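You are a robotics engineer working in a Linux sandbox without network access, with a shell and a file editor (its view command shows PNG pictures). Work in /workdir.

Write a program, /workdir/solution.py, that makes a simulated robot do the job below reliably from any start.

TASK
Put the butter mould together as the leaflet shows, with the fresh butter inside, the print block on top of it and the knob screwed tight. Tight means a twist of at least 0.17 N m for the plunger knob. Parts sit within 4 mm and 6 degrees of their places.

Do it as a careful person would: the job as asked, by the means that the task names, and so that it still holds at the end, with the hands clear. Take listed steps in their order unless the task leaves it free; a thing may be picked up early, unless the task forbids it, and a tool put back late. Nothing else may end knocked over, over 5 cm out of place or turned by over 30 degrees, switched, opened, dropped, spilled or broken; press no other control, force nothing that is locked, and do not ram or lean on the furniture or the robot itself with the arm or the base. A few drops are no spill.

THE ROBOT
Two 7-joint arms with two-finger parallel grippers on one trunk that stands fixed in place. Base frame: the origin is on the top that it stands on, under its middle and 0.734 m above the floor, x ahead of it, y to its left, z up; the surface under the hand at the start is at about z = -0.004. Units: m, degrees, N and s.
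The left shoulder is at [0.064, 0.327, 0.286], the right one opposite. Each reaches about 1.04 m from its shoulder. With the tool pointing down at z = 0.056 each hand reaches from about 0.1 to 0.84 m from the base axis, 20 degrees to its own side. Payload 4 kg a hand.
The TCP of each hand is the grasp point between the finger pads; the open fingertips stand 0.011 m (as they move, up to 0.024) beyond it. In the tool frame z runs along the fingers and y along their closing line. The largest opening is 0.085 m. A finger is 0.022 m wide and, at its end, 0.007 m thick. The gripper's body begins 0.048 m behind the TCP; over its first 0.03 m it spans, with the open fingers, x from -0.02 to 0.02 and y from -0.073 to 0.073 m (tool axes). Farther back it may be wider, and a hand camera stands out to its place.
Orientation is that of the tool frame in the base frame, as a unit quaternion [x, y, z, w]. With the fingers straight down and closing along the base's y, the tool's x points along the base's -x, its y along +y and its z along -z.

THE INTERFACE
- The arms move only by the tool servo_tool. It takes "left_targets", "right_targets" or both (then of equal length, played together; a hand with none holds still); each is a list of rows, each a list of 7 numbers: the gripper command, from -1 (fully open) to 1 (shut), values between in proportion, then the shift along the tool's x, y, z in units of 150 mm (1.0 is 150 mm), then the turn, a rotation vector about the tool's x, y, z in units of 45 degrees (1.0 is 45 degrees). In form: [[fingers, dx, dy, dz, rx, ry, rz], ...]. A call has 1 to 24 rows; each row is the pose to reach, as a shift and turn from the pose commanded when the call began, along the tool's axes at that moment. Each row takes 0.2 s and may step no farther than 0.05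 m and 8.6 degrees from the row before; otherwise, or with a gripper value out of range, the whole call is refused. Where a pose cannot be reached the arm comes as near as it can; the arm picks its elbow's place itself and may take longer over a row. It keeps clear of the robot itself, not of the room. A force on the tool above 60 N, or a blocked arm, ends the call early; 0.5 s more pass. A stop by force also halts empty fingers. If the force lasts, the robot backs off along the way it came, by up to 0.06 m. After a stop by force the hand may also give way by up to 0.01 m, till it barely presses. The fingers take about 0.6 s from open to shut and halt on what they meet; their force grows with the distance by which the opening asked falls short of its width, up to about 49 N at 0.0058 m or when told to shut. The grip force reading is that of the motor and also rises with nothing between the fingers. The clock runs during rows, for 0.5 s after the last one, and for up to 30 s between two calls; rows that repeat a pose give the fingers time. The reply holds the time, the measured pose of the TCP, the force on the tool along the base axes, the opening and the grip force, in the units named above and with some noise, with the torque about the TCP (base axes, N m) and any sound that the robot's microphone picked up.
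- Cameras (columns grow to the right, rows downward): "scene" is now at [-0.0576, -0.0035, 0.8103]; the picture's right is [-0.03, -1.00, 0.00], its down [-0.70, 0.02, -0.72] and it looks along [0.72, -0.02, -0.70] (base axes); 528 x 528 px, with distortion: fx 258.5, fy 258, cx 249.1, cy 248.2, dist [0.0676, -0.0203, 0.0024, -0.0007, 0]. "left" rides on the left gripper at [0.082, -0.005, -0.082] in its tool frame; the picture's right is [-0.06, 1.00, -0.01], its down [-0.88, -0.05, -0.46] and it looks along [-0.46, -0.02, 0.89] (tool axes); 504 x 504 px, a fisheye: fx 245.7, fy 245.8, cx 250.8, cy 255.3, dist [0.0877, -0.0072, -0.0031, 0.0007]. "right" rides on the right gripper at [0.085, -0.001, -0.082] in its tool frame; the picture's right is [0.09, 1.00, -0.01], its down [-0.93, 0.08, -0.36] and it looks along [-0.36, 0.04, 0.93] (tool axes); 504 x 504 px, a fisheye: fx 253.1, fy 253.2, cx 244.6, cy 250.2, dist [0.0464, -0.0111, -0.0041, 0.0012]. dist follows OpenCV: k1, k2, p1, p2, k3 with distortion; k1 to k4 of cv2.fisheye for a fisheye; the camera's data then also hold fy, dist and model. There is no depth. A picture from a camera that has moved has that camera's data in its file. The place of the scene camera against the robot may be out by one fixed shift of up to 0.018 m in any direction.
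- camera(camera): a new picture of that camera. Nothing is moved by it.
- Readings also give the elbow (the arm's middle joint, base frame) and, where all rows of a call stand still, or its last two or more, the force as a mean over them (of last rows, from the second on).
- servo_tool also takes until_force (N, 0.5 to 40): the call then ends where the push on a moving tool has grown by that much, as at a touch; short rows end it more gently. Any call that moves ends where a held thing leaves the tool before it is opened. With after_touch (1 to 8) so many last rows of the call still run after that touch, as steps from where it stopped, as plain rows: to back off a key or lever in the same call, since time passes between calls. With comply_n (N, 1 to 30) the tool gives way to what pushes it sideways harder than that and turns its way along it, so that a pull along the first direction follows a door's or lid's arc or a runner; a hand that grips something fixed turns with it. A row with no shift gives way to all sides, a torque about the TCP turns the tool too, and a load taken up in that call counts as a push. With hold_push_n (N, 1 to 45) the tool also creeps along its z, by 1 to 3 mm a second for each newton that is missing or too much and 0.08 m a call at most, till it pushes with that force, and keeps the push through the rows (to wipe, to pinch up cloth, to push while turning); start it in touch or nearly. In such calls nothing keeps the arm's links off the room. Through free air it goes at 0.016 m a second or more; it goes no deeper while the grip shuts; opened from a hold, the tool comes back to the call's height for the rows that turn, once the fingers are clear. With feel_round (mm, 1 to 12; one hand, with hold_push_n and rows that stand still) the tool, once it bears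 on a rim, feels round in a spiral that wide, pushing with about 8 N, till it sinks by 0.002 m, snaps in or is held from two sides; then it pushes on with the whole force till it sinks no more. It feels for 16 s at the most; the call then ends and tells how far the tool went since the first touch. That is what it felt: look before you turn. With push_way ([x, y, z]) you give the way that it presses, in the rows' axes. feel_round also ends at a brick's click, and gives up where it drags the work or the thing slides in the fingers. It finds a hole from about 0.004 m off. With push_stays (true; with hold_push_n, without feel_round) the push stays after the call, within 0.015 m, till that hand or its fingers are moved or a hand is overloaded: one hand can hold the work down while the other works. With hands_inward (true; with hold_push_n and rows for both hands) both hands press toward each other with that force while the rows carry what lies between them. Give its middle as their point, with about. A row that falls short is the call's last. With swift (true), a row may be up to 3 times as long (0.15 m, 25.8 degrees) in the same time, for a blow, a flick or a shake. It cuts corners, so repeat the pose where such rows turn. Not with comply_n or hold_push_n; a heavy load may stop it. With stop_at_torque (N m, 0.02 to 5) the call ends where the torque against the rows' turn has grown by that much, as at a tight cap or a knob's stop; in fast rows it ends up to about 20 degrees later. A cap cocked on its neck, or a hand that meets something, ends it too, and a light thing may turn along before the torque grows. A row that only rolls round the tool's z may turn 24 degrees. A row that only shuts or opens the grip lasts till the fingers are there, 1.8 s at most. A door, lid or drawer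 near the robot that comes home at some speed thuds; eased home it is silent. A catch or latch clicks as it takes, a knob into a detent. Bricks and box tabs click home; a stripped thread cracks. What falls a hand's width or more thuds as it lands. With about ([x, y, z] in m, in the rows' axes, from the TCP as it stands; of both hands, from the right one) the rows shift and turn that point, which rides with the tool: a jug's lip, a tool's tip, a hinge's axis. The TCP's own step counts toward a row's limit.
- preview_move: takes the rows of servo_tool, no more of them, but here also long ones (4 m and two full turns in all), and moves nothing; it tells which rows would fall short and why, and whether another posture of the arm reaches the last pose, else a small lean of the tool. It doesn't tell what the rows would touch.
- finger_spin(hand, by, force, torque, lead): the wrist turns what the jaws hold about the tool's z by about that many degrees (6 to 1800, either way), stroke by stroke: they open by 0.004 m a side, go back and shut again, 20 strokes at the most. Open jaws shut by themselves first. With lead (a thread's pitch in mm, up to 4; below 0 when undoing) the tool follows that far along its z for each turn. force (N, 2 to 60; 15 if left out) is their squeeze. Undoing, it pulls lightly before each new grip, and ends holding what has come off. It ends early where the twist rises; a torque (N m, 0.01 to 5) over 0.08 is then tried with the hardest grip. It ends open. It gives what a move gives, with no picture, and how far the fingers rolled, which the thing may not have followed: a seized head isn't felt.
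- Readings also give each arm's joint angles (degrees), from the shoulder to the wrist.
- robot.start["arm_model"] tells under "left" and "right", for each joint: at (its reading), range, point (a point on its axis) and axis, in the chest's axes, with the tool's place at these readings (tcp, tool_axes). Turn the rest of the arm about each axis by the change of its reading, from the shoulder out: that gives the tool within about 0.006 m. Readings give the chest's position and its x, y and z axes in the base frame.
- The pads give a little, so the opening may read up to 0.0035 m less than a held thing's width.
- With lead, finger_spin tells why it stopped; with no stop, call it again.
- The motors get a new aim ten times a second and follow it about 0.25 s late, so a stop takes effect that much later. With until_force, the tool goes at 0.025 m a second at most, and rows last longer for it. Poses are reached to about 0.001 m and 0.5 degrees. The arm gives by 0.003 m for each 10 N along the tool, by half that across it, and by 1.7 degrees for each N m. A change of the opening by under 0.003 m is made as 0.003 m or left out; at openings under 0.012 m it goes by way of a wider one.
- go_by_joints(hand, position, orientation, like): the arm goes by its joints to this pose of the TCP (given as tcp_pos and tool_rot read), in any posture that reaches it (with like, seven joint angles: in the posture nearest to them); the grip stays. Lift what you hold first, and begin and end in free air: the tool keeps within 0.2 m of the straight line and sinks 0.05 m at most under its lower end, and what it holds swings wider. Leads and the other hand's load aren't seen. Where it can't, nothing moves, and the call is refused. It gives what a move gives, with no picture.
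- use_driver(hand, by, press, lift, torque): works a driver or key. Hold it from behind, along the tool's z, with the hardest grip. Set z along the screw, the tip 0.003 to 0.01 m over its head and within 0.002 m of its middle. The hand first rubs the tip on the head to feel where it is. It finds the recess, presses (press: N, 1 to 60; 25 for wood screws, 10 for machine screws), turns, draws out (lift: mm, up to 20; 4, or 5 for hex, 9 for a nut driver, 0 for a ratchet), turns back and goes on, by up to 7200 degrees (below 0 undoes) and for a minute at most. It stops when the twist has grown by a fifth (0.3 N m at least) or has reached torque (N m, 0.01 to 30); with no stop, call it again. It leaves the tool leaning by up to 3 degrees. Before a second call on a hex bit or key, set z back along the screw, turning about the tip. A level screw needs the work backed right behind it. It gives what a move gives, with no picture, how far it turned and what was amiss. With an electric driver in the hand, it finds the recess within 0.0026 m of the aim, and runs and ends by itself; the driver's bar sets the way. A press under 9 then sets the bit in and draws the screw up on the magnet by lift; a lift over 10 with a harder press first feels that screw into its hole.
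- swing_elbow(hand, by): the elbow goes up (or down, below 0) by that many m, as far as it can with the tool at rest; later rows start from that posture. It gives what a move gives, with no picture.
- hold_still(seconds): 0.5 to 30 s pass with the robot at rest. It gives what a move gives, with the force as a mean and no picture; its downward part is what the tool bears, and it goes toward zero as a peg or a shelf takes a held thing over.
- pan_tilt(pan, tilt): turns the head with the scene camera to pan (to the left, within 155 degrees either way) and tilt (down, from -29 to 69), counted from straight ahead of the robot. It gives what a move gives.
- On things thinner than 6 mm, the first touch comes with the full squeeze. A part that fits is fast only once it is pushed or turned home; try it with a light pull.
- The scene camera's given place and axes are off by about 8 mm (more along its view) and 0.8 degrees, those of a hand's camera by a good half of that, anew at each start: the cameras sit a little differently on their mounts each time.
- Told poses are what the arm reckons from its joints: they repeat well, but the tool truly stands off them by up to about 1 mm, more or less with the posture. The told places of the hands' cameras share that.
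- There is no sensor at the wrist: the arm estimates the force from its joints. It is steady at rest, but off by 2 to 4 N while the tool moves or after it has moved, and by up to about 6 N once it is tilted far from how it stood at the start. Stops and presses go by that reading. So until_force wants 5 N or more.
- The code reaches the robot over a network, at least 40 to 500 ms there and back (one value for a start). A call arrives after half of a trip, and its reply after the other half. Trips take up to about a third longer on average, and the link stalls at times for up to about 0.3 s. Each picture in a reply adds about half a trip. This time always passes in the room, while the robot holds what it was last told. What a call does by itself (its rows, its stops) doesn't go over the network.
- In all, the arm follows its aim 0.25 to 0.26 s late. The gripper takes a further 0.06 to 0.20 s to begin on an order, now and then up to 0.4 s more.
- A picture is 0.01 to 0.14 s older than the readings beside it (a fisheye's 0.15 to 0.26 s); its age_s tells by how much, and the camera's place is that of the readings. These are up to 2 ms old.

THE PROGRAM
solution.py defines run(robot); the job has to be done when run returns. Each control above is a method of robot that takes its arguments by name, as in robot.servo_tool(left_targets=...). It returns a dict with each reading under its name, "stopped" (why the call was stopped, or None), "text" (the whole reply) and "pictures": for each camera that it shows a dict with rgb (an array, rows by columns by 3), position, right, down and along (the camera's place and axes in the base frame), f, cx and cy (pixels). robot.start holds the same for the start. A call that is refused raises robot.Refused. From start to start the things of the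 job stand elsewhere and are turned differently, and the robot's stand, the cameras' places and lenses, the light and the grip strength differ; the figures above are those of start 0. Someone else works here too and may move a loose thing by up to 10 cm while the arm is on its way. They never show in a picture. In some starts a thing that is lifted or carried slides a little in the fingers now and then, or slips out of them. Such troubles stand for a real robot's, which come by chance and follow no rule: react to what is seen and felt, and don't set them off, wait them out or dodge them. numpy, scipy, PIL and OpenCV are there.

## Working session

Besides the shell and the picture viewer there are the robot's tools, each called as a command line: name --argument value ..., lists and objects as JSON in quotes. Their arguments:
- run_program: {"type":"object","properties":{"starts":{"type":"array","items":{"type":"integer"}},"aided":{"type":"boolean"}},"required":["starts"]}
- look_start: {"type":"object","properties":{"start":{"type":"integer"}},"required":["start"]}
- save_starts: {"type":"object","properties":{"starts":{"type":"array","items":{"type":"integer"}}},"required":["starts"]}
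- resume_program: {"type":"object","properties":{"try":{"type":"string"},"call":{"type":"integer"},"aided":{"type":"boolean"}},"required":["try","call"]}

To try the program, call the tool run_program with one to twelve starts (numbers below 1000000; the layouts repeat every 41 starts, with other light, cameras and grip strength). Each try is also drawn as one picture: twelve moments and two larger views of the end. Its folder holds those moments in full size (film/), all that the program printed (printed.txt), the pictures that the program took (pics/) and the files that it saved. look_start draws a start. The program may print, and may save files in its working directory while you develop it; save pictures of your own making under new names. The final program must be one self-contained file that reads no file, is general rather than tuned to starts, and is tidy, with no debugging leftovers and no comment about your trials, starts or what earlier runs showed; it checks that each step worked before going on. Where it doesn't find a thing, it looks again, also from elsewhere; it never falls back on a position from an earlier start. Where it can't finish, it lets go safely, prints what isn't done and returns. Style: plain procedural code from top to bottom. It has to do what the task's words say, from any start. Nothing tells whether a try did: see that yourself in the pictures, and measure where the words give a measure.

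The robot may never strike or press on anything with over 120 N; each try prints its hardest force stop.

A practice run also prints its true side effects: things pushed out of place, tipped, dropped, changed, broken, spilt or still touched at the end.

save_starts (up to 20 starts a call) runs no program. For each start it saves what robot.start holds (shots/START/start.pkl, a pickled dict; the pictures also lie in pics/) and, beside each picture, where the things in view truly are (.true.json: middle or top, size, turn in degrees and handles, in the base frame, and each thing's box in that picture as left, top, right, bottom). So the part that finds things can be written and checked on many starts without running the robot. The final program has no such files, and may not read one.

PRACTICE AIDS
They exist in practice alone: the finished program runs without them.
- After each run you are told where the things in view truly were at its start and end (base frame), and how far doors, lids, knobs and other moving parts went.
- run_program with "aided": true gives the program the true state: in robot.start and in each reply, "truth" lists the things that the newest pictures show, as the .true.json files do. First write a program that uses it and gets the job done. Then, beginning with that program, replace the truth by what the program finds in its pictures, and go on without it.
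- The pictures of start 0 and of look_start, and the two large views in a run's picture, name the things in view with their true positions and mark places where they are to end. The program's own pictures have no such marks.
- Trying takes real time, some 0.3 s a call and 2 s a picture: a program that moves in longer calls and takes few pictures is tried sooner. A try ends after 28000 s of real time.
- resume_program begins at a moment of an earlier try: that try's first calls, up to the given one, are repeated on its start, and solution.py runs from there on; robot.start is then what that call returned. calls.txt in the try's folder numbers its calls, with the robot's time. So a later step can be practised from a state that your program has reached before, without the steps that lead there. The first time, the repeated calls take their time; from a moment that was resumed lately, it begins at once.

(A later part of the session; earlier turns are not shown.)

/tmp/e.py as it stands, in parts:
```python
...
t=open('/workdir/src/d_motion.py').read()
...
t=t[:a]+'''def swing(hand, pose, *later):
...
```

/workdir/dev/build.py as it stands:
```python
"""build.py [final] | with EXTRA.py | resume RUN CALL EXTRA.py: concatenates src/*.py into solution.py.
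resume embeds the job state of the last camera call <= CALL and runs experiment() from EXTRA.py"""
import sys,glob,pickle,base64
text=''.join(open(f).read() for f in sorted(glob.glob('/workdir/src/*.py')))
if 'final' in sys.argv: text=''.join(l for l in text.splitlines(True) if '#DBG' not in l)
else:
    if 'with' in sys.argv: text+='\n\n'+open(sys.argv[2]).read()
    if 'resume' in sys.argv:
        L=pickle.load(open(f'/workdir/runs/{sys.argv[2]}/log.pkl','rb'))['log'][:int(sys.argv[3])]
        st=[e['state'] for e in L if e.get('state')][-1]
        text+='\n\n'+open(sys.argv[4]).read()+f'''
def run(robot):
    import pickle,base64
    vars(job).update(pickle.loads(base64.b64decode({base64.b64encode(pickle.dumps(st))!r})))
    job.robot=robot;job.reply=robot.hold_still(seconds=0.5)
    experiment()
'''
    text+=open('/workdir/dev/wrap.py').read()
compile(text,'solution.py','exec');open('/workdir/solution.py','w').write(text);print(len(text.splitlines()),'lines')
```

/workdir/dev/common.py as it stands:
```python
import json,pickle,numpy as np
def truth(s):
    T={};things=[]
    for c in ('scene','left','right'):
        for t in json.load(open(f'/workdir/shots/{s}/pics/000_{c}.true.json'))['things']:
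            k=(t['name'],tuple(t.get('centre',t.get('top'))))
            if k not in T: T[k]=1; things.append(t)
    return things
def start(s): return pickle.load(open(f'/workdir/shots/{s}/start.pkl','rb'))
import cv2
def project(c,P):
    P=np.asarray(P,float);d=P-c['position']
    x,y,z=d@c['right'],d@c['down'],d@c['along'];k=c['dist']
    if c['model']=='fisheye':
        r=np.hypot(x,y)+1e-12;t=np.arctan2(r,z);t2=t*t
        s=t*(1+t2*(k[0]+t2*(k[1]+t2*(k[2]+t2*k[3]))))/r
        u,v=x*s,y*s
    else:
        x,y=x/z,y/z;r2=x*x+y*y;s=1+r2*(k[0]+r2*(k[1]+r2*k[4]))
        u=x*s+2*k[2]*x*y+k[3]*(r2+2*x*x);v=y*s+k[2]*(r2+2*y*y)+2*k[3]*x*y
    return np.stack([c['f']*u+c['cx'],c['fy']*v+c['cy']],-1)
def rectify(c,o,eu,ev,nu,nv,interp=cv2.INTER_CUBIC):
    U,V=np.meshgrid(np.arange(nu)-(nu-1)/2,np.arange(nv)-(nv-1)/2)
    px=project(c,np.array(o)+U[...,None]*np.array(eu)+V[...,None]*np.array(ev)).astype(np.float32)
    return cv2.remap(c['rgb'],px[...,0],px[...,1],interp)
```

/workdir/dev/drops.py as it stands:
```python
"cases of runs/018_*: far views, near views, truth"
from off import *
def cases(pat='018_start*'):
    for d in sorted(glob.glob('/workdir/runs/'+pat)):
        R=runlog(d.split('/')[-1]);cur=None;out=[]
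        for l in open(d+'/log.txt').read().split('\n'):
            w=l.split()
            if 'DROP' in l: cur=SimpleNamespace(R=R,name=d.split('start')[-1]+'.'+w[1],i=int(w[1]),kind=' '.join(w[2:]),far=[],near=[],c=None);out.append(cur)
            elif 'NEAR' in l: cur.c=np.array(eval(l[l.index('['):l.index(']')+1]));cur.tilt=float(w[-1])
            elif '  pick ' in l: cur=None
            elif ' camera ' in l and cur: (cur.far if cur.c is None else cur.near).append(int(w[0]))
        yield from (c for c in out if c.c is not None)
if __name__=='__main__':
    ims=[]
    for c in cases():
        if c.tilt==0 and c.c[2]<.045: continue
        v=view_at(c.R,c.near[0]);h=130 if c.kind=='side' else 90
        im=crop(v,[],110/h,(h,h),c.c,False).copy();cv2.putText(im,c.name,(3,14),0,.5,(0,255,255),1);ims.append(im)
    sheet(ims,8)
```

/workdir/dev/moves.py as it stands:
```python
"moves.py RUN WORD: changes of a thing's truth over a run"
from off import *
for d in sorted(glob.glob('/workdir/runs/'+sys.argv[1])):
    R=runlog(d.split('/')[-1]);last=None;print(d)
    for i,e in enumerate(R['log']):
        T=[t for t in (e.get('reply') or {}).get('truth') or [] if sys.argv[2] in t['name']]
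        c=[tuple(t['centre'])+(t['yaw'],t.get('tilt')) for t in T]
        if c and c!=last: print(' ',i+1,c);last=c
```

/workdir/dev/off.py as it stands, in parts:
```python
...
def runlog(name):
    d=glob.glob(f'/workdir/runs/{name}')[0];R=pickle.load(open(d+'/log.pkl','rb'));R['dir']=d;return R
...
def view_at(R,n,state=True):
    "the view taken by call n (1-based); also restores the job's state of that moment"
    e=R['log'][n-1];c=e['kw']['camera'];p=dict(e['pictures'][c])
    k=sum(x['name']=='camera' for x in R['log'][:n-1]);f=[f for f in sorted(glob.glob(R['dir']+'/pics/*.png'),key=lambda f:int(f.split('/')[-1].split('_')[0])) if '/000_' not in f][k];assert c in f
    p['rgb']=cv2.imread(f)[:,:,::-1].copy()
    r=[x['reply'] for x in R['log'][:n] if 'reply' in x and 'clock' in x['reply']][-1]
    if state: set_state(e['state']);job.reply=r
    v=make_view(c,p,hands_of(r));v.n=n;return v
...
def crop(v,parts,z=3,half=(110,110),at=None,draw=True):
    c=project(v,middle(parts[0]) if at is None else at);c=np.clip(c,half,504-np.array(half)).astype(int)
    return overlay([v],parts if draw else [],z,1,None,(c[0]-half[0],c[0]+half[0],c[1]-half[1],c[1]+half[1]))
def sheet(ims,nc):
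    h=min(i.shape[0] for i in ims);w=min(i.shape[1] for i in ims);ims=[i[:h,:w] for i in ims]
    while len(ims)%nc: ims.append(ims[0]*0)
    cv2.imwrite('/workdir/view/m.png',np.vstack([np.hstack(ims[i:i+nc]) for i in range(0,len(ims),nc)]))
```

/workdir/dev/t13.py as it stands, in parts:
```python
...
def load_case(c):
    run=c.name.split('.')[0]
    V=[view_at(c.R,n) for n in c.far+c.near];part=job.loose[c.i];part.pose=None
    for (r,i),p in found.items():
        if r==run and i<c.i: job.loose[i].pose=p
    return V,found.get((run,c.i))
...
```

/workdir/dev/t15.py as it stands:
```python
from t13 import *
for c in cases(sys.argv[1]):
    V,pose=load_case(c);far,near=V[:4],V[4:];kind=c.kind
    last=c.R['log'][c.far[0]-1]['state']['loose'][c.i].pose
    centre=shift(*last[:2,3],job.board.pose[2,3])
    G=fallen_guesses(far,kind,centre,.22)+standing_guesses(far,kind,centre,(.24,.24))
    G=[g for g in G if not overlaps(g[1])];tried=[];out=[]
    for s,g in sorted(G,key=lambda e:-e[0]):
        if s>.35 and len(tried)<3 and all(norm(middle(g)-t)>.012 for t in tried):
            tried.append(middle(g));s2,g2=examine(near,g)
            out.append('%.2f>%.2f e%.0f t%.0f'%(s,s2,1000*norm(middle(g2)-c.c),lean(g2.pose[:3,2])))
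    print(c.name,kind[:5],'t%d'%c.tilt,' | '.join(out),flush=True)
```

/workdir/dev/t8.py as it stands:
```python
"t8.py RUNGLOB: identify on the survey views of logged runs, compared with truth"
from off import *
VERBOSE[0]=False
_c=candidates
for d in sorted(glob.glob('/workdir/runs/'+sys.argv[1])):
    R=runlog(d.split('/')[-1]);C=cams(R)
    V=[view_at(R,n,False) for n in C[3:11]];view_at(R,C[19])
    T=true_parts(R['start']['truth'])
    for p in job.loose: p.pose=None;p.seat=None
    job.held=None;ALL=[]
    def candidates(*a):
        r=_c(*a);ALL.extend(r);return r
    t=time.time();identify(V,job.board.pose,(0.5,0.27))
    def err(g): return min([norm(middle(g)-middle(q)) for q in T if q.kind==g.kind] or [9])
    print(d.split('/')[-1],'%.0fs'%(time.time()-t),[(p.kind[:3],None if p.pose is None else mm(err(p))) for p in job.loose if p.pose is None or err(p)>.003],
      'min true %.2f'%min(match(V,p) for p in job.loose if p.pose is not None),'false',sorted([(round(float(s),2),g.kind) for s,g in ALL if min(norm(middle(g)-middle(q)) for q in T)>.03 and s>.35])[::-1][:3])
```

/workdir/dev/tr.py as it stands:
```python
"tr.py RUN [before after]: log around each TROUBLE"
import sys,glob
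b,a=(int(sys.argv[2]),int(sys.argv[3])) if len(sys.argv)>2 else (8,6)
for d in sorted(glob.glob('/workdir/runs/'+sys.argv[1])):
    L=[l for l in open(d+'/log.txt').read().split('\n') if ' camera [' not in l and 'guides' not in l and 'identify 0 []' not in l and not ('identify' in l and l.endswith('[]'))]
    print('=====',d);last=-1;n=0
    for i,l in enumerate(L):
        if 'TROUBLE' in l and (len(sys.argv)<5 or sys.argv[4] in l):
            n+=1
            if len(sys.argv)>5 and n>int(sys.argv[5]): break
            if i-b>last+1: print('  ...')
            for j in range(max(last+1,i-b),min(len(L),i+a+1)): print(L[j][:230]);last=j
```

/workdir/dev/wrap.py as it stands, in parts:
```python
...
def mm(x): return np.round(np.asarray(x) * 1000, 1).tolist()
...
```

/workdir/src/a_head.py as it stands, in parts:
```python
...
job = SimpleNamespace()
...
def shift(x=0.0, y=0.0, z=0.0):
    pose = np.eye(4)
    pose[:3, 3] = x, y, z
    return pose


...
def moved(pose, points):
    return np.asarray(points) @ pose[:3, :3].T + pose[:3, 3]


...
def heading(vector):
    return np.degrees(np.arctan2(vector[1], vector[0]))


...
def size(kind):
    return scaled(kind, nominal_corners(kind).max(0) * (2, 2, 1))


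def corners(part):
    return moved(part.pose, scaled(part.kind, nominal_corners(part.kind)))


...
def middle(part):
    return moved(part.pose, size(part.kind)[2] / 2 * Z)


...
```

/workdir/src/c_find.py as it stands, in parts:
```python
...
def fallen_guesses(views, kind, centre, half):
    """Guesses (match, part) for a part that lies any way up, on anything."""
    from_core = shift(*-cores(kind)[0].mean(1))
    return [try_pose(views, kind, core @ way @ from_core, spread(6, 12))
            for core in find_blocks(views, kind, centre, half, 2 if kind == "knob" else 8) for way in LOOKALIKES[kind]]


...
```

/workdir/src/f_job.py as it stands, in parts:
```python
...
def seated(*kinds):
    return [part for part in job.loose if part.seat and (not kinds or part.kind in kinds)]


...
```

```bash
cd /workdir/dev && sed -i 's/candidates/standing_guesses/g; s/identify(V,job.board.pose,(0.5,0.27))/identify(V)/' t8.py && sed -i 's/job.held=None$/job.held=None;job.failed_grips=[]/' t6.py; export OMP_NUM_THREADS=1; (python3 t15.py '018_start1[0134]' > /tmp/a.txt 2>&1 & sleep 2; python3 t15.py '018_start[1367]' > /tmp/b.txt 2>&1; wait); cat /tmp/a.txt /tmp/b.txt | grep -v -E '^[^|]* e[0-5] ' ; cat /tmp/[ab].txt | grep yoke | cut -d'|' -f1 | tr '\n' ';'
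```

```text
10.3 end t3 
13.1 side t92 0.83>0.84 e198 t0 | 0.73>0.77 e1 t93 | 0.36>0.37 e183 t76
13.3 end t90 0.91>1.00 e226 t1 | 0.42>0.46 e97 t91 | 0.41>0.32 e107 t88
13.4 yoke t0 0.56>0.45 e16 t114 | 0.54>0.43 e22 t25 | 0.46>0.71 e4 t2
13.7 print t149 0.66>0.57 e8 t150 | 0.47>0.39 e194 t136 | 0.41>0.51 e162 t133
14.7 print t90 0.65>0.70 e7 t92 | 0.42>0.40 e50 t91 | 0.38>0.31 e21 t83
10.4 yoke t90 0.78>0.75 e1 t87 ;10.5 yoke t9 0.83>0.82 e1 t9 ;11.4 yoke t90 0.77>0.71 e1 t86 ;11.5 yoke t90 0.68>0.76 e2 t93 ;13.4 yoke t0 0.56>0.45 e16 t114 ;13.5 yoke t90 0.70>0.74 e1 t91 ;14.4 yoke t0 0.91>0.81 e0 t1 ;14.5 yoke t0 0.89>0.84 e1 t0 ;1.4 yoke t0 0.85>0.93 e1 t1 ;1.5 yoke t26 0.68>0.74 e1 t28 ;3.4 yoke t180 0.76>0.84 e2 t180 ;3.5 yoke t19 0.74>0.78 e1 t20 ;6.4 yoke t90 0.75>0.76 e2 t92 ;6.5 yoke t0 0.76>0.80 e0 t1 ;7.4 yoke t90 0.80>0.83 e1 t89 ;7.5 yoke t90 0.78>0.82 e1 t87 ;
```

```bash
cd /workdir/dev && python3 t8.py '024*' && cd .. && python3 dev/build.py
```

```text
024_start0 5s [] min true 0.72 false []
024_start1 4s [] min true 0.80 false []
024_start11 5s [] min true 0.69 false []
024_start12 5s [] min true 0.83 false []
024_start2 5s [] min true 0.71 false []
024_start3 6s [('yok', None)] min true 0.75 false []
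024_start7 5s [] min true 0.71 false []
024_start8 5s [] min true 0.84 false []
1722 lines
```

```bash
cd /workdir/dev && cat > t20.py <<'E'
from t13 import *
for c in cases('018_start10'):
    if c.name!='10.3': continue
    V,pose=load_case(c);far,near=V[:4],V[4:];kind=c.kind
    last=c.R['log'][c.far[0]-1]['state']['loose'][c.i].pose
    centre=shift(*last[:2,3],job.board.pose[2,3])
    s,g=max(fallen_guesses(far,kind,centre,.22),key=lambda e:e[0])
    print(s,mm(middle(g)),c.c,mm(moved(inv(job.board.pose),corners(g)).min(0)),mm(moved(inv(job.board.pose),corners(g)).max(0)),size('board')/2)
    print([(t['name'],t['centre'],t['yaw']) for t in c.R['log'][c.far[0]-1]['reply']['truth'] if 'end' in t['name'] or 'board' in t['name']],job.board.pose[:3,3],heading(job.board.pose[:,0]))
for d in sorted(glob.glob('/workdir/runs/024*')+glob.glob('/workdir/runs/01[68]*')):
    R=runlog(d.split('/')[-1]);T=[t for e in R['log'] for t in (e.get('reply') or {}).get('truth') or [] if 'board' in t['name']]
    if T: b=R['end']['board'].pose;print(d[-11:],mm(moved(inv(b),T[0]['centre'])),'%.1f'%((heading(b[:,0])-T[0]['yaw']+90)%180-90),T[0]['size'][:2],'%.3f %.3f'%(.87*R['end']['scale'],.34*R['end']['scale']))
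E
python3 t20.py
```

```text
0.4990049891676852 [464.9, -187.8, 2.5] [ 0.34 -0.15  0.03] [-154.9, -142.8, -7.3] [-93.0, -87.8, 1.9] [0.41 0.16 0.  ]
[('short mould end', [0.341, -0.152, 0.03], 43.0), ('short mould end', [0.399, -0.002, 0.058], -161.0), ('black work board', [0.478, -0.019, 0.004], 43.0)] [ 0.48 -0.02  0.01] 42.53684208955231
016_start10 [-0.3, 0.2, -1.3] -0.5 [0.822, 0.321] 0.823 0.322
016_start29 [-0.5, 0.2, 0.0] -0.2 [0.863, 0.337] 0.865 0.338
/016_start4 [0.0, 0.9, -0.3] 0.3 [0.848, 0.331] 0.848 0.331
/016_start9 [-0.8, 1.7, -0.0] -0.4 [0.851, 0.333] 0.854 0.334
/018_start1 [-0.1, 0.0, -0.5] -0.2 [0.839, 0.328] 0.840 0.328
018_start10 [-0.1, 0.1, -1.1] -0.5 [0.822, 0.321] 0.823 0.322
018_start11 [-0.7, 0.3, 1.7] -0.2 [0.816, 0.319] 0.817 0.319
018_start13 [0.5, 1.5, 0.1] 0.3 [0.846, 0.33] 0.849 0.332
018_start14 [0.4, -0.0, -0.2] 0.4 [0.856, 0.334] 0.857 0.335
/018_start3 [-0.0, 0.5, -1.8] -0.3 [0.835, 0.326] 0.834 0.326
/018_start6 [1.3, 3.6, -0.5] -0.0 [0.819, 0.32] 0.821 0.321
/018_start7 [0.1, -0.3, -0.9] 0.3 [0.841, 0.329] 0.838 0.327
/024_start0 [0.5, 0.6, 0.5] -0.2 [0.865, 0.338] 0.866 0.338
/024_start1 [-0.1, 0.0, -0.3] -0.2 [0.839, 0.328] 0.840 0.328
024_start11 [-0.7, 0.2, 1.6] -0.2 [0.816, 0.319] 0.817 0.319
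024_start12 [-0.4, 0.8, -1.2] -0.5 [0.843, 0.329] 0.844 0.330
/024_start2 [-0.9, -0.1, -1.6] 0.3 [0.85, 0.332] 0.849 0.332
/024_start3 [0.0, 0.5, -1.9] -0.3 [0.835, 0.326] 0.834 0.326
/024_start7 [-0.0, -0.2, -1.2] 0.3 [0.841, 0.329] 0.839 0.328
/024_start8 [-0.5, -0.1, 0.0] 0.4 [0.861, 0.337] 0.861 0.337
```

run_program --starts '[3,7,11,19,15,17,28,38,27,26]' --aided true

```text
start 3: the program ran to its end; ended at 1307 s after 564 calls; force stops 0; side effects: none; picture: runs/025_start3/film.png
truly, at the start (base frame, m): mould base middle [0.425, 0.04, 0.026], turned 45.0 degrees; long mould side middle [0.214, -0.115, 0.043], turned 45.0 degrees; short mould end middle [0.333, -0.139, 0.037], turned 45.0 degrees; yoke middle [0.177, -0.05, 0.021], turned 49.0 degrees; long mould side middle [0.582, 0.25, 0.043], turned 45.0 degrees; short mould end middle [0.606, 0.131, 0.037], turned -135.0 degrees; yoke middle [0.78, 0.216, 0.026], turned -118.0 degrees; block of fresh butter middle [0.363, -0.27, 0.031], turned 59.0 degrees; print block middle [0.559, -0.12, 0.031], turned 33.0 degrees; plunger knob middle [0.593, 0.21, 0.029], turned 42.0 degrees; butter mould leaflet middle [0.307, 0.255, 0.133], turned 47.0 degrees; black work board middle [0.466, -0.001, 0.011], turned 45.0 degrees
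truly, at the end (base frame, m): mould base middle [0.427, 0.039, 0.026], turned 45.0 degrees; long mould side middle [0.448, 0.016, 0.06], turned 44.0 degrees; short mould end middle [0.388, 0.002, 0.066], turned -136.0 degrees; yoke middle [0.375, -0.012, 0.085], turned 45.0 degrees; long mould side middle [0.404, 0.061, 0.06], turned -136.0 degrees; short mould end middle [0.464, 0.076, 0.066], turned -135.0 degrees; yoke middle [0.477, 0.089, 0.085], turned -135.0 degrees; print block middle [0.426, 0.038, 0.098], turned 45.0 degrees; plunger knob middle [0.426, 0.038, 0.123], turned 169.0 degrees; butter mould leaflet middle [0.307, 0.255, 0.133], turned 47.0 degrees
Setback: the side slipped out of the fingers.
Setback: the yoke slipped out of the fingers.
Setback: the knob slipped out of the fingers.
The mould is together and the knob is tight.
cpu 89 calls 564

start 7: the program ran to its end; ended at 1033 s after 529 calls; force stops 0; side effects: none; picture: runs/025_start7/film.png
truly, at the start (base frame, m): mould base middle [0.424, -0.002, 0.022], turned 47.0 degrees; long mould side middle [0.218, -0.167, 0.04], turned 47.0 degrees; short mould end middle [0.338, -0.186, 0.034], turned 47.0 degrees; yoke middle [0.244, -0.284, 0.022], turned 159.0 degrees; long mould side middle [0.573, 0.215, 0.04], turned 47.0 degrees; short mould end middle [0.602, 0.096, 0.034], turned 47.0 degrees; yoke middle [0.651, 0.197, 0.022], turned -1.0 degrees; block of fresh butter middle [0.395, -0.269, 0.027], turned 50.0 degrees; print block middle [0.548, -0.136, 0.027], turned 2.0 degrees; plunger knob middle [0.486, 0.208, 0.026], turned 142.0 degrees; black work board middle [0.466, -0.042, 0.008], turned 47.0 degrees; butter mould leaflet middle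 [0.242, 0.146, 0.129], turned 47.0 degrees
truly, at the end (base frame, m): mould base middle [0.426, -0.003, 0.022], turned 47.0 degrees; long mould side middle [0.402, 0.018, 0.057], turned -133.0 degrees; short mould end middle [0.388, -0.043, 0.063], turned 47.0 degrees; yoke middle [0.475, 0.049, 0.082], turned -133.0 degrees; long mould side middle [0.448, -0.026, 0.057], turned 47.0 degrees; short mould end middle [0.462, 0.036, 0.063], turned 47.0 degrees; yoke middle [0.375, -0.056, 0.082], turned 47.0 degrees; print block middle [0.425, -0.004, 0.095], turned 47.0 degrees; plunger knob middle [0.425, -0.004, 0.121], turned 142.0 degrees
Setback: the side slipped out of the fingers.
Setback: the yoke doesn't go in.
The mould is together and the knob is tight.
cpu 59 calls 529

start 11: the program ran to its end; ended at 893 s after 426 calls; force stops 0; side effects: none; picture: runs/025_start11/film.png
truly, at the start (base frame, m): mould base middle [0.414, 0.066, 0.018], turned 46.0 degrees; long mould side middle [0.211, -0.089, 0.035], turned 46.0 degrees; short mould end middle [0.327, -0.111, 0.029], turned 46.0 degrees; yoke middle [0.273, -0.241, 0.018], turned -25.0 degrees; long mould side middle [0.564, 0.273, 0.035], turned 46.0 degrees; short mould end middle [0.589, 0.158, 0.029], turned -134.0 degrees; yoke middle [0.658, 0.223, 0.018], turned 74.0 degrees; block of fresh butter middle [0.654, 0.071, 0.022], turned -162.0 degrees; print block middle [0.404, -0.225, 0.022], turned 23.0 degrees; plunger knob middle [0.734, 0.115, 0.021], turned 82.0 degrees; butter mould leaflet middle [0.243, 0.233, 0.125], turned 49.0 degrees; black work board middle [0.455, 0.027, 0.004], turned 46.0 degrees
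truly, at the end (base frame, m): mould base middle [0.416, 0.065, 0.018], turned 46.0 degrees; long mould side middle [0.439, 0.044, 0.052], turned 45.0 degrees; short mould end middle [0.379, 0.029, 0.057], turned -134.0 degrees; yoke middle [0.466, 0.116, 0.076], turned 45.0 degrees; long mould side middle [0.394, 0.087, 0.052], turned -135.0 degrees; short mould end middle [0.453, 0.103, 0.057], turned -134.0 degrees; yoke middle [0.367, 0.015, 0.076], turned 45.0 degrees; print block middle [0.416, 0.065, 0.088], turned 44.0 degrees; plunger knob middle [0.416, 0.065, 0.113], turned -135.0 degrees; butter mould leaflet middle [0.243, 0.233, 0.125], turned 49.0 degrees
Setback: the side slipped out of the fingers.
The mould is together and the knob is tight.
cpu 43 calls 426

start 19: the program ran to its end; ended at 478 s after 216 calls; force stops 0; side effects: none; picture: runs/025_start19/film.png
truly, at the start (base frame, m): mould base middle [0.489, -0.002, 0.022], turned 93.0 degrees; long mould side middle [0.465, -0.272, 0.039], turned 93.0 degrees; short mould end middle [0.565, -0.197, 0.033], turned 93.0 degrees; yoke middle [0.407, -0.319, 0.016], turned 155.0 degrees; long mould side middle [0.434, 0.262, 0.039], turned 93.0 degrees; short mould end middle [0.542, 0.199, 0.033], turned 92.0 degrees; yoke middle [0.608, 0.314, 0.022], turned -78.0 degrees; block of fresh butter middle [0.675, -0.053, 0.027], turned -165.0 degrees; print block middle [0.706, 0.17, 0.027], turned -86.0 degrees; plunger knob middle [0.682, 0.248, 0.025], turned -31.0 degrees; butter mould leaflet middle [0.246, 0.038, 0.127], turned 97.0 degrees; black work board middle [0.548, 0.001, 0.007], turned 93.0 degrees
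truly, at the end (base frame, m): mould base middle [0.489, -0.002, 0.022], turned 93.0 degrees; long mould side middle [0.456, -0.004, 0.057], turned -87.0 degrees; short mould end middle [0.492, -0.057, 0.063], turned 93.0 degrees; yoke middle [0.407, -0.319, 0.016], turned 155.0 degrees; long mould side middle [0.522, -0.001, 0.057], turned 93.0 degrees; short mould end middle [0.485, 0.052, 0.063], turned 92.0 degrees; yoke middle [0.608, 0.314, 0.022], turned -78.0 degrees; block of fresh butter middle [0.675, -0.053, 0.027], turned -165.0 degrees; print block middle [0.706, 0.17, 0.027], turned -86.0 degrees; plunger knob middle [0.682, 0.248, 0.025], turned -31.0 degrees
Setback: no hand can take the yoke.
Setback: no hand can take the yoke.
Setback: no hand can take the yoke.
Setback: no hand can take the yoke.
Setback: no hand can take the yoke.
Setback: no hand can take the yoke.
Setback: no hand can take the yoke.
Setback: no hand can take the yoke.
Setback: no hand can take the yoke.
Setback: no hand can take the yoke.
Setback: no hand can take the yoke.
Setback: no hand can take the yoke.
Setback: no hand can take the yoke.
Setback: no hand can take the yoke.
Not done: yoke not in its place, yoke not in its place, butter not in its place, print block not in its place, knob not in its place, knob not tight.
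cpu 95 calls 216

start 15: the program ran to its end; ended at 778 s after 389 calls; force stops 0; side effects: none; picture: runs/025_start15/film.png
truly, at the start (base frame, m): mould base middle [0.441, 0.078, 0.025], turned 48.0 degrees; long mould side middle [0.245, -0.082, 0.041], turned 48.0 degrees; short mould end middle [0.361, -0.1, 0.036], turned 48.0 degrees; yoke middle [0.375, -0.21, 0.025], turned 6.0 degrees; long mould side middle [0.582, 0.316, 0.041], turned 48.0 degrees; short mould end middle [0.61, 0.174, 0.036], turned -132.0 degrees; yoke middle [0.644, 0.297, 0.025], turned 116.0 degrees; block of fresh butter middle [0.63, 0.053, 0.029], turned -173.0 degrees; print block middle [0.447, -0.146, 0.029], turned 57.0 degrees; plunger knob middle [0.732, 0.051, 0.017], turned -53.0 degrees; black work board middle [0.482, 0.04, 0.011], turned 48.0 degrees
truly, at the end (base frame, m): mould base middle [0.443, 0.077, 0.025], turned 48.0 degrees; long mould side middle [0.465, 0.056, 0.058], turned 47.0 degrees; short mould end middle [0.408, 0.039, 0.064], turned 47.0 degrees; yoke middle [0.396, 0.025, 0.082], turned -133.0 degrees; long mould side middle [0.42, 0.097, 0.058], turned -133.0 degrees; short mould end middle [0.478, 0.114, 0.064], turned -133.0 degrees; yoke middle [0.49, 0.127, 0.082], turned 47.0 degrees; print block middle [0.442, 0.075, 0.094], turned 47.0 degrees; plunger knob middle [0.442, 0.075, 0.119], turned -42.0 degrees; butter mould leaflet middle [0.279, 0.271, 0.132], turned 42.0 degrees
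The mould is together and the knob is tight.
cpu 32 calls 389

start 17: the program ran to its end; ended at 934 s after 393 calls; force stops 0; side effects: none; picture: runs/025_start17/film.png
truly, at the start (base frame, m): mould base middle [0.379, 0.035, 0.018], turned 46.0 degrees; long mould side middle [0.18, -0.12, 0.035], turned 46.0 degrees; short mould end middle [0.295, -0.14, 0.029], turned 46.0 degrees; yoke middle [0.333, -0.248, 0.018], turned -94.0 degrees; long mould side middle [0.524, 0.241, 0.035], turned 46.0 degrees; short mould end middle [0.558, 0.145, 0.029], turned -126.0 degrees; yoke middle [0.621, 0.183, 0.018], turned 50.0 degrees; block of fresh butter middle [0.599, 0.042, 0.023], turned 32.0 degrees; print block middle [0.421, -0.171, 0.023], turned -126.0 degrees; plunger knob middle [0.489, 0.32, 0.01], turned -126.0 degrees; butter mould leaflet middle [0.187, 0.198, 0.126], turned 44.0 degrees; black work board middle [0.419, -0.003, 0.004], turned 46.0 degrees
truly, at the end (base frame, m): mould base middle [0.381, 0.034, 0.018], turned 46.0 degrees; long mould side middle [0.358, 0.055, 0.051], turned -134.0 degrees; short mould end middle [0.345, -0.003, 0.057], turned -134.0 degrees; yoke middle [0.332, -0.017, 0.075], turned 46.0 degrees; long mould side middle [0.402, 0.013, 0.051], turned 46.0 degrees; short mould end middle [0.415, 0.071, 0.057], turned -134.0 degrees; yoke middle [0.428, 0.084, 0.075], turned 46.0 degrees; print block middle [0.38, 0.033, 0.087], turned -133.0 degrees; plunger knob middle [0.38, 0.033, 0.112], turned -141.0 degrees
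The mould is together and the knob is tight.
cpu 32 calls 393

start 28: the program ran to its end; ended at 812 s after 393 calls; force stops 0; side effects: none; picture: runs/025_start28/film.png
truly, at the start (base frame, m): mould base middle [0.479, 0.041, 0.017], turned 38.0 degrees; long mould side middle [0.259, -0.086, 0.033], turned 38.0 degrees; short mould end middle [0.371, -0.122, 0.028], turned 38.0 degrees; yoke middle [0.286, -0.169, 0.017], turned -169.0 degrees; long mould side middle [0.653, 0.227, 0.033], turned 38.0 degrees; short mould end middle [0.663, 0.11, 0.028], turned -142.0 degrees; yoke middle [0.745, 0.212, 0.017], turned 111.0 degrees; block of fresh butter middle [0.481, -0.203, 0.021], turned 60.0 degrees; print block middle [0.587, -0.074, 0.021], turned -149.0 degrees; plunger knob middle [0.806, 0.076, 0.02], turned 134.0 degrees; butter mould leaflet middle [0.325, 0.241, 0.124], turned 42.0 degrees; black work board middle [0.514, -0.002, 0.003], turned 38.0 degrees
truly, at the end (base frame, m): mould base middle [0.481, 0.041, 0.017], turned 38.0 degrees; long mould side middle [0.499, 0.017, 0.05], turned 38.0 degrees; short mould end middle [0.44, 0.009, 0.056], turned -142.0 degrees; yoke middle [0.426, -0.002, 0.074], turned -142.0 degrees; long mould side middle [0.461, 0.065, 0.05], turned -142.0 degrees; short mould end middle [0.521, 0.073, 0.056], turned -142.0 degrees; yoke middle [0.535, 0.084, 0.074], turned 38.0 degrees; print block middle [0.48, 0.041, 0.086], turned -142.0 degrees; plunger knob middle [0.48, 0.041, 0.111], turned -12.0 degrees; butter mould leaflet middle [0.325, 0.241, 0.124], turned 42.0 degrees
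The mould is together and the knob is tight.
cpu 33 calls 393

start 38: the program ran to its end; ended at 818 s after 395 calls; force stops 0; side effects: none; picture: runs/025_start38/film.png
truly, at the start (base frame, m): mould base middle [0.452, 0.061, 0.022], turned 47.0 degrees; long mould side middle [0.251, -0.098, 0.039], turned 47.0 degrees; short mould end middle [0.368, -0.118, 0.033], turned 47.0 degrees; yoke middle [0.431, -0.197, 0.022], turned -111.0 degrees; long mould side middle [0.597, 0.271, 0.039], turned 47.0 degrees; short mould end middle [0.624, 0.156, 0.033], turned -133.0 degrees; yoke middle [0.575, 0.293, 0.022], turned 138.0 degrees; block of fresh butter middle [0.588, 0.037, 0.027], turned 66.0 degrees; print block middle [0.53, -0.14, 0.027], turned -104.0 degrees; plunger knob middle [0.737, 0.077, 0.025], turned -119.0 degrees; butter mould leaflet middle [0.266, 0.218, 0.129], turned 44.0 degrees; black work board middle [0.493, 0.022, 0.008], turned 47.0 degrees
truly, at the end (base frame, m): mould base middle [0.454, 0.06, 0.022], turned 47.0 degrees; long mould side middle [0.476, 0.039, 0.056], turned 47.0 degrees; short mould end middle [0.417, 0.022, 0.061], turned 47.0 degrees; yoke middle [0.405, 0.009, 0.08], turned -133.0 degrees; long mould side middle [0.43, 0.081, 0.056], turned -133.0 degrees; short mould end middle [0.489, 0.097, 0.061], turned -133.0 degrees; yoke middle [0.501, 0.111, 0.08], turned 47.0 degrees; print block middle [0.452, 0.059, 0.092], turned -135.0 degrees; plunger knob middle [0.452, 0.059, 0.117], turned 149.0 degrees; butter mould leaflet middle [0.266, 0.218, 0.129], turned 44.0 degrees
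The mould is together and the knob is tight.
cpu 33 calls 395

start 27: the program ran to its end; ended at 866 s after 396 calls; force stops 0; side effects: none; picture: runs/025_start27/film.png
truly, at the start (base frame, m): mould base middle [0.436, 0.047, 0.021], turned 50.0 degrees; long mould side middle [0.236, -0.133, 0.039], turned 50.0 degrees; short mould end middle [0.36, -0.146, 0.033], turned 50.0 degrees; yoke middle [0.38, -0.193, 0.021], turned -124.0 degrees; long mould side middle [0.594, 0.266, 0.039], turned 53.0 degrees; short mould end middle [0.611, 0.132, 0.033], turned -133.0 degrees; yoke middle [0.627, 0.24, 0.021], turned 124.0 degrees; block of fresh butter middle [0.522, -0.092, 0.026], turned -44.0 degrees; print block middle [0.576, -0.015, 0.026], turned 77.0 degrees; plunger knob middle [0.666, 0.11, 0.025], turned -124.0 degrees; black work board middle [0.481, 0.009, 0.006], turned 50.0 degrees; butter mould leaflet middle [0.225, 0.197, 0.127], turned 54.0 degrees
truly, at the end (base frame, m): mould base middle [0.437, 0.046, 0.021], turned 50.0 degrees; long mould side middle [0.461, 0.025, 0.056], turned 50.0 degrees; short mould end middle [0.402, 0.004, 0.062], turned 49.0 degrees; yoke middle [0.389, -0.01, 0.082], turned -130.0 degrees; long mould side middle [0.412, 0.067, 0.056], turned -130.0 degrees; short mould end middle [0.472, 0.088, 0.062], turned -130.0 degrees; yoke middle [0.484, 0.103, 0.082], turned 50.0 degrees; print block middle [0.437, 0.045, 0.095], turned 51.0 degrees; plunger knob middle [0.437, 0.045, 0.121], turned -19.0 degrees
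The mould is together and the knob is tight.
cpu 32 calls 396

start 26: the program ran to its end; ended at 845 s after 405 calls; force stops 0; side effects: none; picture: runs/025_start26/film.png
truly, at the start (base frame, m): mould base middle [0.497, 0.009, 0.021], turned 94.0 degrees; long mould side middle [0.475, -0.262, 0.039], turned -86.0 degrees; short mould end middle [0.574, -0.186, 0.033], turned -86.0 degrees; yoke middle [0.689, -0.184, 0.021], turned -37.0 degrees; long mould side middle [0.414, 0.29, 0.039], turned 95.0 degrees; short mould end middle [0.548, 0.211, 0.033], turned -86.0 degrees; yoke middle [0.487, 0.313, 0.021], turned 175.0 degrees; block of fresh butter middle [0.704, 0.056, 0.026], turned 21.0 degrees; print block middle [0.702, -0.07, 0.026], turned 58.0 degrees; plunger knob middle [0.656, 0.199, 0.024], turned -178.0 degrees; black work board middle [0.556, 0.013, 0.006], turned 94.0 degrees; butter mould leaflet middle [0.239, 0.052, 0.127], turned 90.0 degrees
truly, at the end (base frame, m): mould base middle [0.497, 0.008, 0.021], turned 94.0 degrees; long mould side middle [0.53, 0.01, 0.057], turned 94.0 degrees; short mould end middle [0.5, -0.047, 0.063], turned -87.0 degrees; yoke middle [0.501, -0.067, 0.083], turned -86.0 degrees; long mould side middle [0.464, 0.006, 0.057], turned -86.0 degrees; short mould end middle [0.493, 0.063, 0.063], turned -87.0 degrees; yoke middle [0.492, 0.082, 0.083], turned 94.0 degrees; print block middle [0.496, 0.009, 0.096], turned 95.0 degrees; plunger knob middle [0.496, 0.009, 0.122], turned 114.0 degrees
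The mould is together and the knob is tight.
cpu 34 calls 405
```

```bash
cd /workdir && grep -E 'seek|examine|survey' runs/025_start19/log.txt | cut -c1-260 | head -20; python3 dev/moves.py 025_start19 yoke | head -3; python3 dev/moves.py 025_start15 base;  grep -B3 -A3 hold_push runs/025_start15/log.txt | cut -c1-260; python3 dev/tr.py 025_start7 58 0 "go in" | grep -v 'track base' | cut -c1-150
```

```text
    survey scale 0.9927 [('base', [487.8, -2.8, 22.0], (93.2), (0.91)), ('side', [433.3, 262.1, 39.9], (93.1), (0.7)), ('side', [463.7, -272.2, 39.9], (93.4), (0.7)), ('end', [563.4, -197.0, 33.9], (-176.8), (0.75)), ('end', [541.0, 198.4, 33.9], (-178.7), (0.
    seek yoke [546.9, 2.4, 6.8] 0.52[0.321 0.144 0.016]
    examine yoke [321.1, 144.2, 15.7] 0.61(5) 0.62(85) 0.52(173) 0.17(75)
    examined yoke 0.6079 [317.4, 143.4, 9.2] 25.02
/workdir/runs/025_start19
  1 [(0.407, -0.319, 0.016, 155.0, 7), (0.608, 0.314, 0.022, -78.0, 0)]
/workdir/runs/025_start15
  1 [(0.441, 0.078, 0.025, 48.0, 0)]
  354 [(0.442, 0.078, 0.025, 48.0, 0)]
  356 [(0.442, 0.077, 0.025, 48.0, 0)]
  368 [(0.443, 0.077, 0.025, 48.0, 0)]
344 t543.7 go_by l  p[530.1, 175.8, 129.3] F[0.6, -1.4, -0.7] w85.1 g0.1 q[0, 54, 0, 69, -29, 87, -39]
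345 t545.3 servo l  p[504.1, 148.2, 65.3] F[1.2, -0.4, -1.3] w85.1 g0.1
346 t546.5 servo l {'until_force': 8} p[504.4, 148.1, 53.7] F[1.9, -1.4, 1.4] w85.1 g0.5
347 t549.1 servo l {'hold_push_n': 30, 'push_way': [0.6429138697805443, -0.00023118449327637407, 0.7659384456975212], 'push_stays': True} p[504.5, 148.0, 53.3] F[-5.3, 2.4, 30.6] w85.5 g1.4
348 t553.9 go_by r  p[440.6, 78.0, 190.1] F[-0.2, -1.3, 1.3] w85.1 g0.1 q[46, 39, -2, 72, 1, 69, 80]
349 t555.8 servo r  p[440.4, 77.6, 148.3] F[-1.8, -1.4, 1.1] w45.9 g0.0
350 t564.9 finge r {'by': 170, 'lead': 1.1588203794636218, 'torque': 0.35} p[440.3, 77.3, 148.0] F[0.1, -0.9, 0.4] w45.9 g0.0 q[60, 42, 24, 77, -18, 64, -76] ['fingers rolled: 170.0', 'strokes: 2']
===== /workdir/runs/025_start7
  ...
234 t416.8 servo l  p[649.1, 197.4, 51.6] F[0.1, 0.2, 1.1] w17.1 g0.1
235 t418.0 servo l  p[649.2, 197.6, 52.6] F[0.2, 0.4, -0.4] w13.7 g16.9
    grip yoke 13.5 13.7 16.9
236 t419.1 servo l  p[648.9, 197.9, 72.5] F[0.3, 0.1, -3.0] w13.7 g16.6
237 t420.9 servo l  p[649.1, 197.6, 189.8] F[0.2, -0.6, -2.3] w13.7 g17.2
238 t426.1 go_by l  p[374.6, -55.1, 190.4] F[1.2, 0.0, -1.6] w13.7 g16.7 q[51, 31, 0, 86, 0, 63, -8]
    track yoke *0.82 d[0.6, -0.1, -1.5] r[-0.0, -0.9, -0.0] | 0.82  | 0.82 
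242 t429.0 servo l  p[374.4, -55.1, 142.1] F[0.4, 1.2, 1.3] w13.7 g17.1
243 t430.3 servo l  p[374.5, -55.0, 142.4] F[0.5, 1.2, 1.3] w13.7 g54.0
    track yoke *0.81 d[1.3, -0.4, -0.7] r[0.0, -0.2, -0.1] | 0.80  | 0.77 
247 t433.0 servo l  p[375.5, -56.1, 137.6] F[-0.1, 1.3, 0.9] w13.7 g54.6
248 t436.2 servo l {'until_force': 8} p[374.9, -55.6, 120.4] F[0.6, 1.3, 1.2] w13.7 g54.1 ["stopped in row 12 (left hand): the force on the tool chang
    lowered yoke stop 2.5 short 7.9 d[0.4, 0.0, 7.9] r[0.1, -0.3, 0.1]
249 t437.4 servo l  p[375.2, -55.8, 142.8] F[1.1, 0.5, -2.1] w13.7 g54.4
    track yoke *0.72 d[0.3, -0.2, -0.6] r[0.0, -0.5, -0.1] | 0.72  | 0.69 
253 t440.1 servo l  p[375.3, -55.4, 137.9] F[0.4, -0.5, -0.7] w13.7 g53.9
254 t442.6 servo l {'until_force': 8} p[374.8, -55.9, 126.6] F[1.1, 0.9, 2.8] w13.7 g54.2 ["stopped in row 9 (left hand): the force on the tool change
    lowered yoke stop 2.5 short 13.6 d[-0.5, 0.1, 13.6] r[0.1, 0.3, -0.1]
255 t443.8 servo l  p[374.1, -55.7, 143.3] F[-0.1, -0.2, -1.8] w13.7 g54.6
    track yoke *0.82 d[0.1, -0.1, -0.5] r[0.0, -0.2, -0.1] | 0.82  | 0.78 
259 t446.5 servo l  p[374.3, -55.5, 138.1] F[0.3, 0.1, 0.0] w13.7 g54.1
260 t449.0 servo l {'until_force': 8} p[374.7, -55.8, 125.6] F[0.0, 0.6, 0.6] w13.7 g54.1 ["stopped in row 10 (left hand): the force on the tool chang
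    lowered yoke stop 2.5 short 12.5 d[-0.1, -0.5, 12.5] r[-0.2, 0.0, -0.1]
261 t450.2 servo l  p[375.2, -55.6, 143.9] F[0.2, 0.1, -2.3] w13.7 g53.9
    track yoke *0.79 d[0.0, 0.2, -0.6] r[-0.0, 0.4, -0.1] | 0.80  | 0.74 
265 t452.9 servo l  p[374.8, -57.0, 138.8] F[-0.2, -0.1, 0.4] w13.7 g54.1
266 t456.1 servo l {'until_force': 8} p[374.0, -56.8, 120.5] F[-0.1, 1.8, 1.8] w13.7 g53.9 ["stopped in row 12 (left hand): the force on the tool chan
    lowered yoke stop 2 short 7.2 d[0.1, 0.8, 7.2] r[-0.1, -0.1, -0.2]
267 t457.3 servo l  p[374.8, -56.3, 143.3] F[0.9, 0.6, -2.7] w13.7 g54.4
    track yoke *0.75 d[0.8, -0.0, -0.1] r[0.0, -0.7, -0.0] | 0.77  | 0.71 
271 t460.0 servo l  p[375.0, -56.0, 138.0] F[0.9, 0.3, 0.0] w13.7 g54.4
272 t463.1 servo l {'until_force': 8} p[374.3, -55.5, 120.4] F[1.1, 0.5, 2.2] w13.7 g54.7 ["stopped in row 12 (left hand): the force on the tool chang
    lowered yoke stop 2 short 7.3 d[1.1, -0.3, 7.3] r[0.3, -0.3, 0.2]
273 t464.3 servo l  p[374.0, -55.7, 143.4] F[0.3, -0.4, -2.0] w13.7 g54.0
    track yoke *0.71 d[0.3, 0.0, -0.1] r[0.0, -0.4, -0.0] | 0.73  | 0.70 
277 t467.0 servo l  p[375.5, -57.4, 138.2] F[1.0, 0.6, 0.4] w13.7 g54.1
278 t468.8 servo l {'until_force': 8} p[375.4, -57.3, 134.0] F[0.3, -0.1, 0.4] w13.7 g54.4 ["stopped in row 6 (left hand): the force on the tool chang
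    lowered yoke stop 2.5 short 21.2 d[-1.5, -0.4, 21.2] r[-0.4, 0.3, 0.3]
279 t469.8 servo l  p[374.5, -56.8, 143.3] F[0.3, 0.1, -2.2] w13.7 g54.5
    track yoke *0.74 d[0.8, -0.0, -0.5] r[0.0, -1.0, 0.0] | 0.73  | 0.72 
283 t472.7 servo l  p[375.6, -55.2, 138.3] F[0.7, 0.2, -0.5] w13.7 g53.5
284 t475.3 servo l {'until_force': 8} p[375.8, -55.9, 126.0] F[1.8, 0.3, 0.9] w13.7 g54.3 ["stopped in row 10 (left hand): the force on the tool chang
    lowered yoke stop 2.5 short 13 d[-0.3, -0.9, 13.0] r[0.3, -0.1, -0.1]
285 t476.5 servo l  p[375.2, -54.8, 143.3] F[1.3, 0.1, -1.6] w13.7 g53.9
    track yoke *0.77 d[-0.1, -0.1, -1.2] r[-0.0, 0.4, 0.0] | 0.78  | 0.77 
289 t479.1 servo l  p[373.1, -57.2, 138.9] F[1.7, 0.8, -0.4] w13.7 g54.3
290 t482.4 servo l {'until_force': 8} p[373.2, -57.4, 120.0] F[1.1, -0.1, 0.9] w13.7 g54.5 ["stopped in row 12 (left hand): the force on the tool chan
    lowered yoke stop 1.5 short 6.3 d[0.0, 1.7, 6.3] r[-0.1, 0.4, -0.1]
291 t483.5 servo l  p[374.2, -57.2, 144.0] F[0.0, 0.8, -1.5] w13.7 g54.2
    TROUBLE the yoke doesn't go in
```

```bash
cd /workdir && awk '/^242 /,/^266 /' runs/025_start7/log.txt | grep -E 'guides|track base|camera' | cut -c1-170; grep -E 'lowered|pick ' runs/025_start7/log.txt | cut -c1-120 | grep -v 'short [0-9][0-9]' ; cd dev; cat > t21.py <<'E'
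from off import *
R=runlog(sys.argv[1]);ims=[]
for n in map(int,sys.argv[2:]):
    v=view_at(R,n);p=job.held.part;h=130 if v.name==job.held.hand else 52
    ims+=[crop(v,[p],195/h,(h,h),None,False),crop(v,[p]+seated(),195/h,(h,h))]
sheet(ims,4)
E
python3 t21.py 025_start7 251 252
```

```text
245 camera ['right']
246 camera ['left']
    track base *0.82 d[-0.0, 0.3, -0.0] r[0.0, -0.0, -0.0] | 0.82 
    guides ['d[-0.4, -0.2, -0.1] r[-0.3, 0.2, -0.1]', 'd[0.4, 0.2, -0.0] r[0.1, -0.1, -0.2]'] last d[-0.1, -0.1, 0.4] r[0.0, 0.2, -0.2]
251 camera ['right']
252 camera ['left']
    track base *0.84 d[0.1, -0.0, -0.0] r[0.0, -0.0, -0.1] | 0.84 
    guides ['d[-0.3, -0.2, -0.1] r[-0.3, 0.2, 0.0]', 'd[0.5, 0.1, -0.0] r[0.1, -0.1, -0.1]'] last d[-0.2, -0.1, 0.2] r[0.0, 0.2, -0.1]
257 camera ['right']
258 camera ['left']
    track base *0.82 d[0.0, -0.1, -0.0] r[0.0, -0.0, 0.0] | 0.82 
    guides ['d[0.0, -0.3, -0.1] r[-0.3, 0.2, 0.0]', 'd[0.4, 0.2, -0.0] r[0.1, -0.1, -0.2]'] last d[-0.1, -0.1, 0.4] r[0.0, 0.1, -0.1]
263 camera ['right']
264 camera ['left']
    track base *0.85 d[-0.2, 0.1, -0.0] r[0.0, -0.0, 0.0] | 0.85 
    guides ['d[0.1, -0.4, -0.1] r[-0.3, 0.1, 0.0]', 'd[0.4, 0.1, -0.0] r[0.1, -0.1, -0.2]'] last d[-0.3, -0.0, 0.3] r[-0.0, 0.4, -0.2]
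    pick side left cost 0.63 [572.3, 215.4, 40.7] d[0.0, -0.0, 65.1] r[-180.0, 0.0, 0.0] 0.0346
    pick side left cost 0.63 [572.6, 215.9, 40.7] d[0.0, -0.0, 65.1] r[-180.0, 0.0, 0.0] 0.0346
    lowered side stop -0.5 short -0.5 d[0.1, 0.3, -0.5] r[0.1, 0.0, -0.0]
    pick side left cost 1.28 [218.9, -166.9, 40.7] d[-0.0, 0.0, 65.1] r[0.0, 180.0, 0.0] 0.0346
    lowered side stop -0.5 short -0.3 d[0.5, 0.4, -0.3] r[-0.1, 0.1, -0.1]
    pick end right cost 0.43 [339.0, -186.0, 34.9] d[-0.0, 0.0, 55.5] r[0.0, 180.0, 0.0] 0.03267
    lowered end stop -0.5 short 0.4 d[-0.4, -0.3, 0.4] r[0.1, 0.2, -0.2]
    pick end left cost 0.32 [600.6, 97.0, 34.9] d[-0.0, 0.0, 55.5] r[0.0, 180.0, 0.0] 0.03267
    lowered end stop -0.5 short 0.4 d[-0.4, -0.3, 0.4] r[-0.0, -0.1, -0.1]
    pick yoke left cost 0.91 [649.2, 197.5, 23.3] d[-0.0, 0.0, 43.4] r[0.0, 180.0, 0.0] 0.03749
    lowered yoke stop 2.5 short 7.9 d[0.4, 0.0, 7.9] r[0.1, -0.3, 0.1]
    lowered yoke stop 2 short 7.2 d[0.1, 0.8, 7.2] r[-0.1, -0.1, -0.2]
    lowered yoke stop 2 short 7.3 d[1.1, -0.3, 7.3] r[0.3, -0.3, 0.2]
    lowered yoke stop 1.5 short 6.3 d[0.0, 1.7, 6.3] r[-0.1, 0.4, -0.1]
    pick yoke right cost 1.19 [292.2, -87.7, 23.2] d[-0.0, 0.0, 43.4] r[0.0, 180.0, 0.0] 0.02149
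    lowered yoke stop 5 short 4.5 d[-0.2, -0.4, 4.5] r[-0.0, 0.1, -0.2]
    pick yoke left cost 1.98 [245.2, -283.0, 23.3] d[-0.0, 0.0, 43.4] r[0.0, 180.0, 0.0] 0.03749
    lowered yoke stop 3 short 2.9 d[0.2, -0.2, 2.9] r[-0.0, -0.1, 0.1]
    pick butter right cost 0.57 [396.1, -267.9, 28.1] d[0.0, -0.0, 45.2] r[-180.0, 0.0, 0.0] 0.07315
    pick print block right cost 0.39 [548.2, -135.1, 22.4] d[-0.0, 0.0, 35.7] r[0.0, 180.0, 0.0] 0.07508
    lowered print block stop -0.5 short 0.3 d[-0.1, 0.1, 0.3] r[-0.1, -0.0, 0.0]
    pick knob left cost 0.46 [485.1, 207.9, 26.6] d[-0.0, 0.0, 41.9] r[23.5, 178.5, -0.0] 0.05677
    lowered knob stop 6.7 short 6.9 d[0.2, 0.1, 6.9] r[-0.4, -0.1, -0.0]
```

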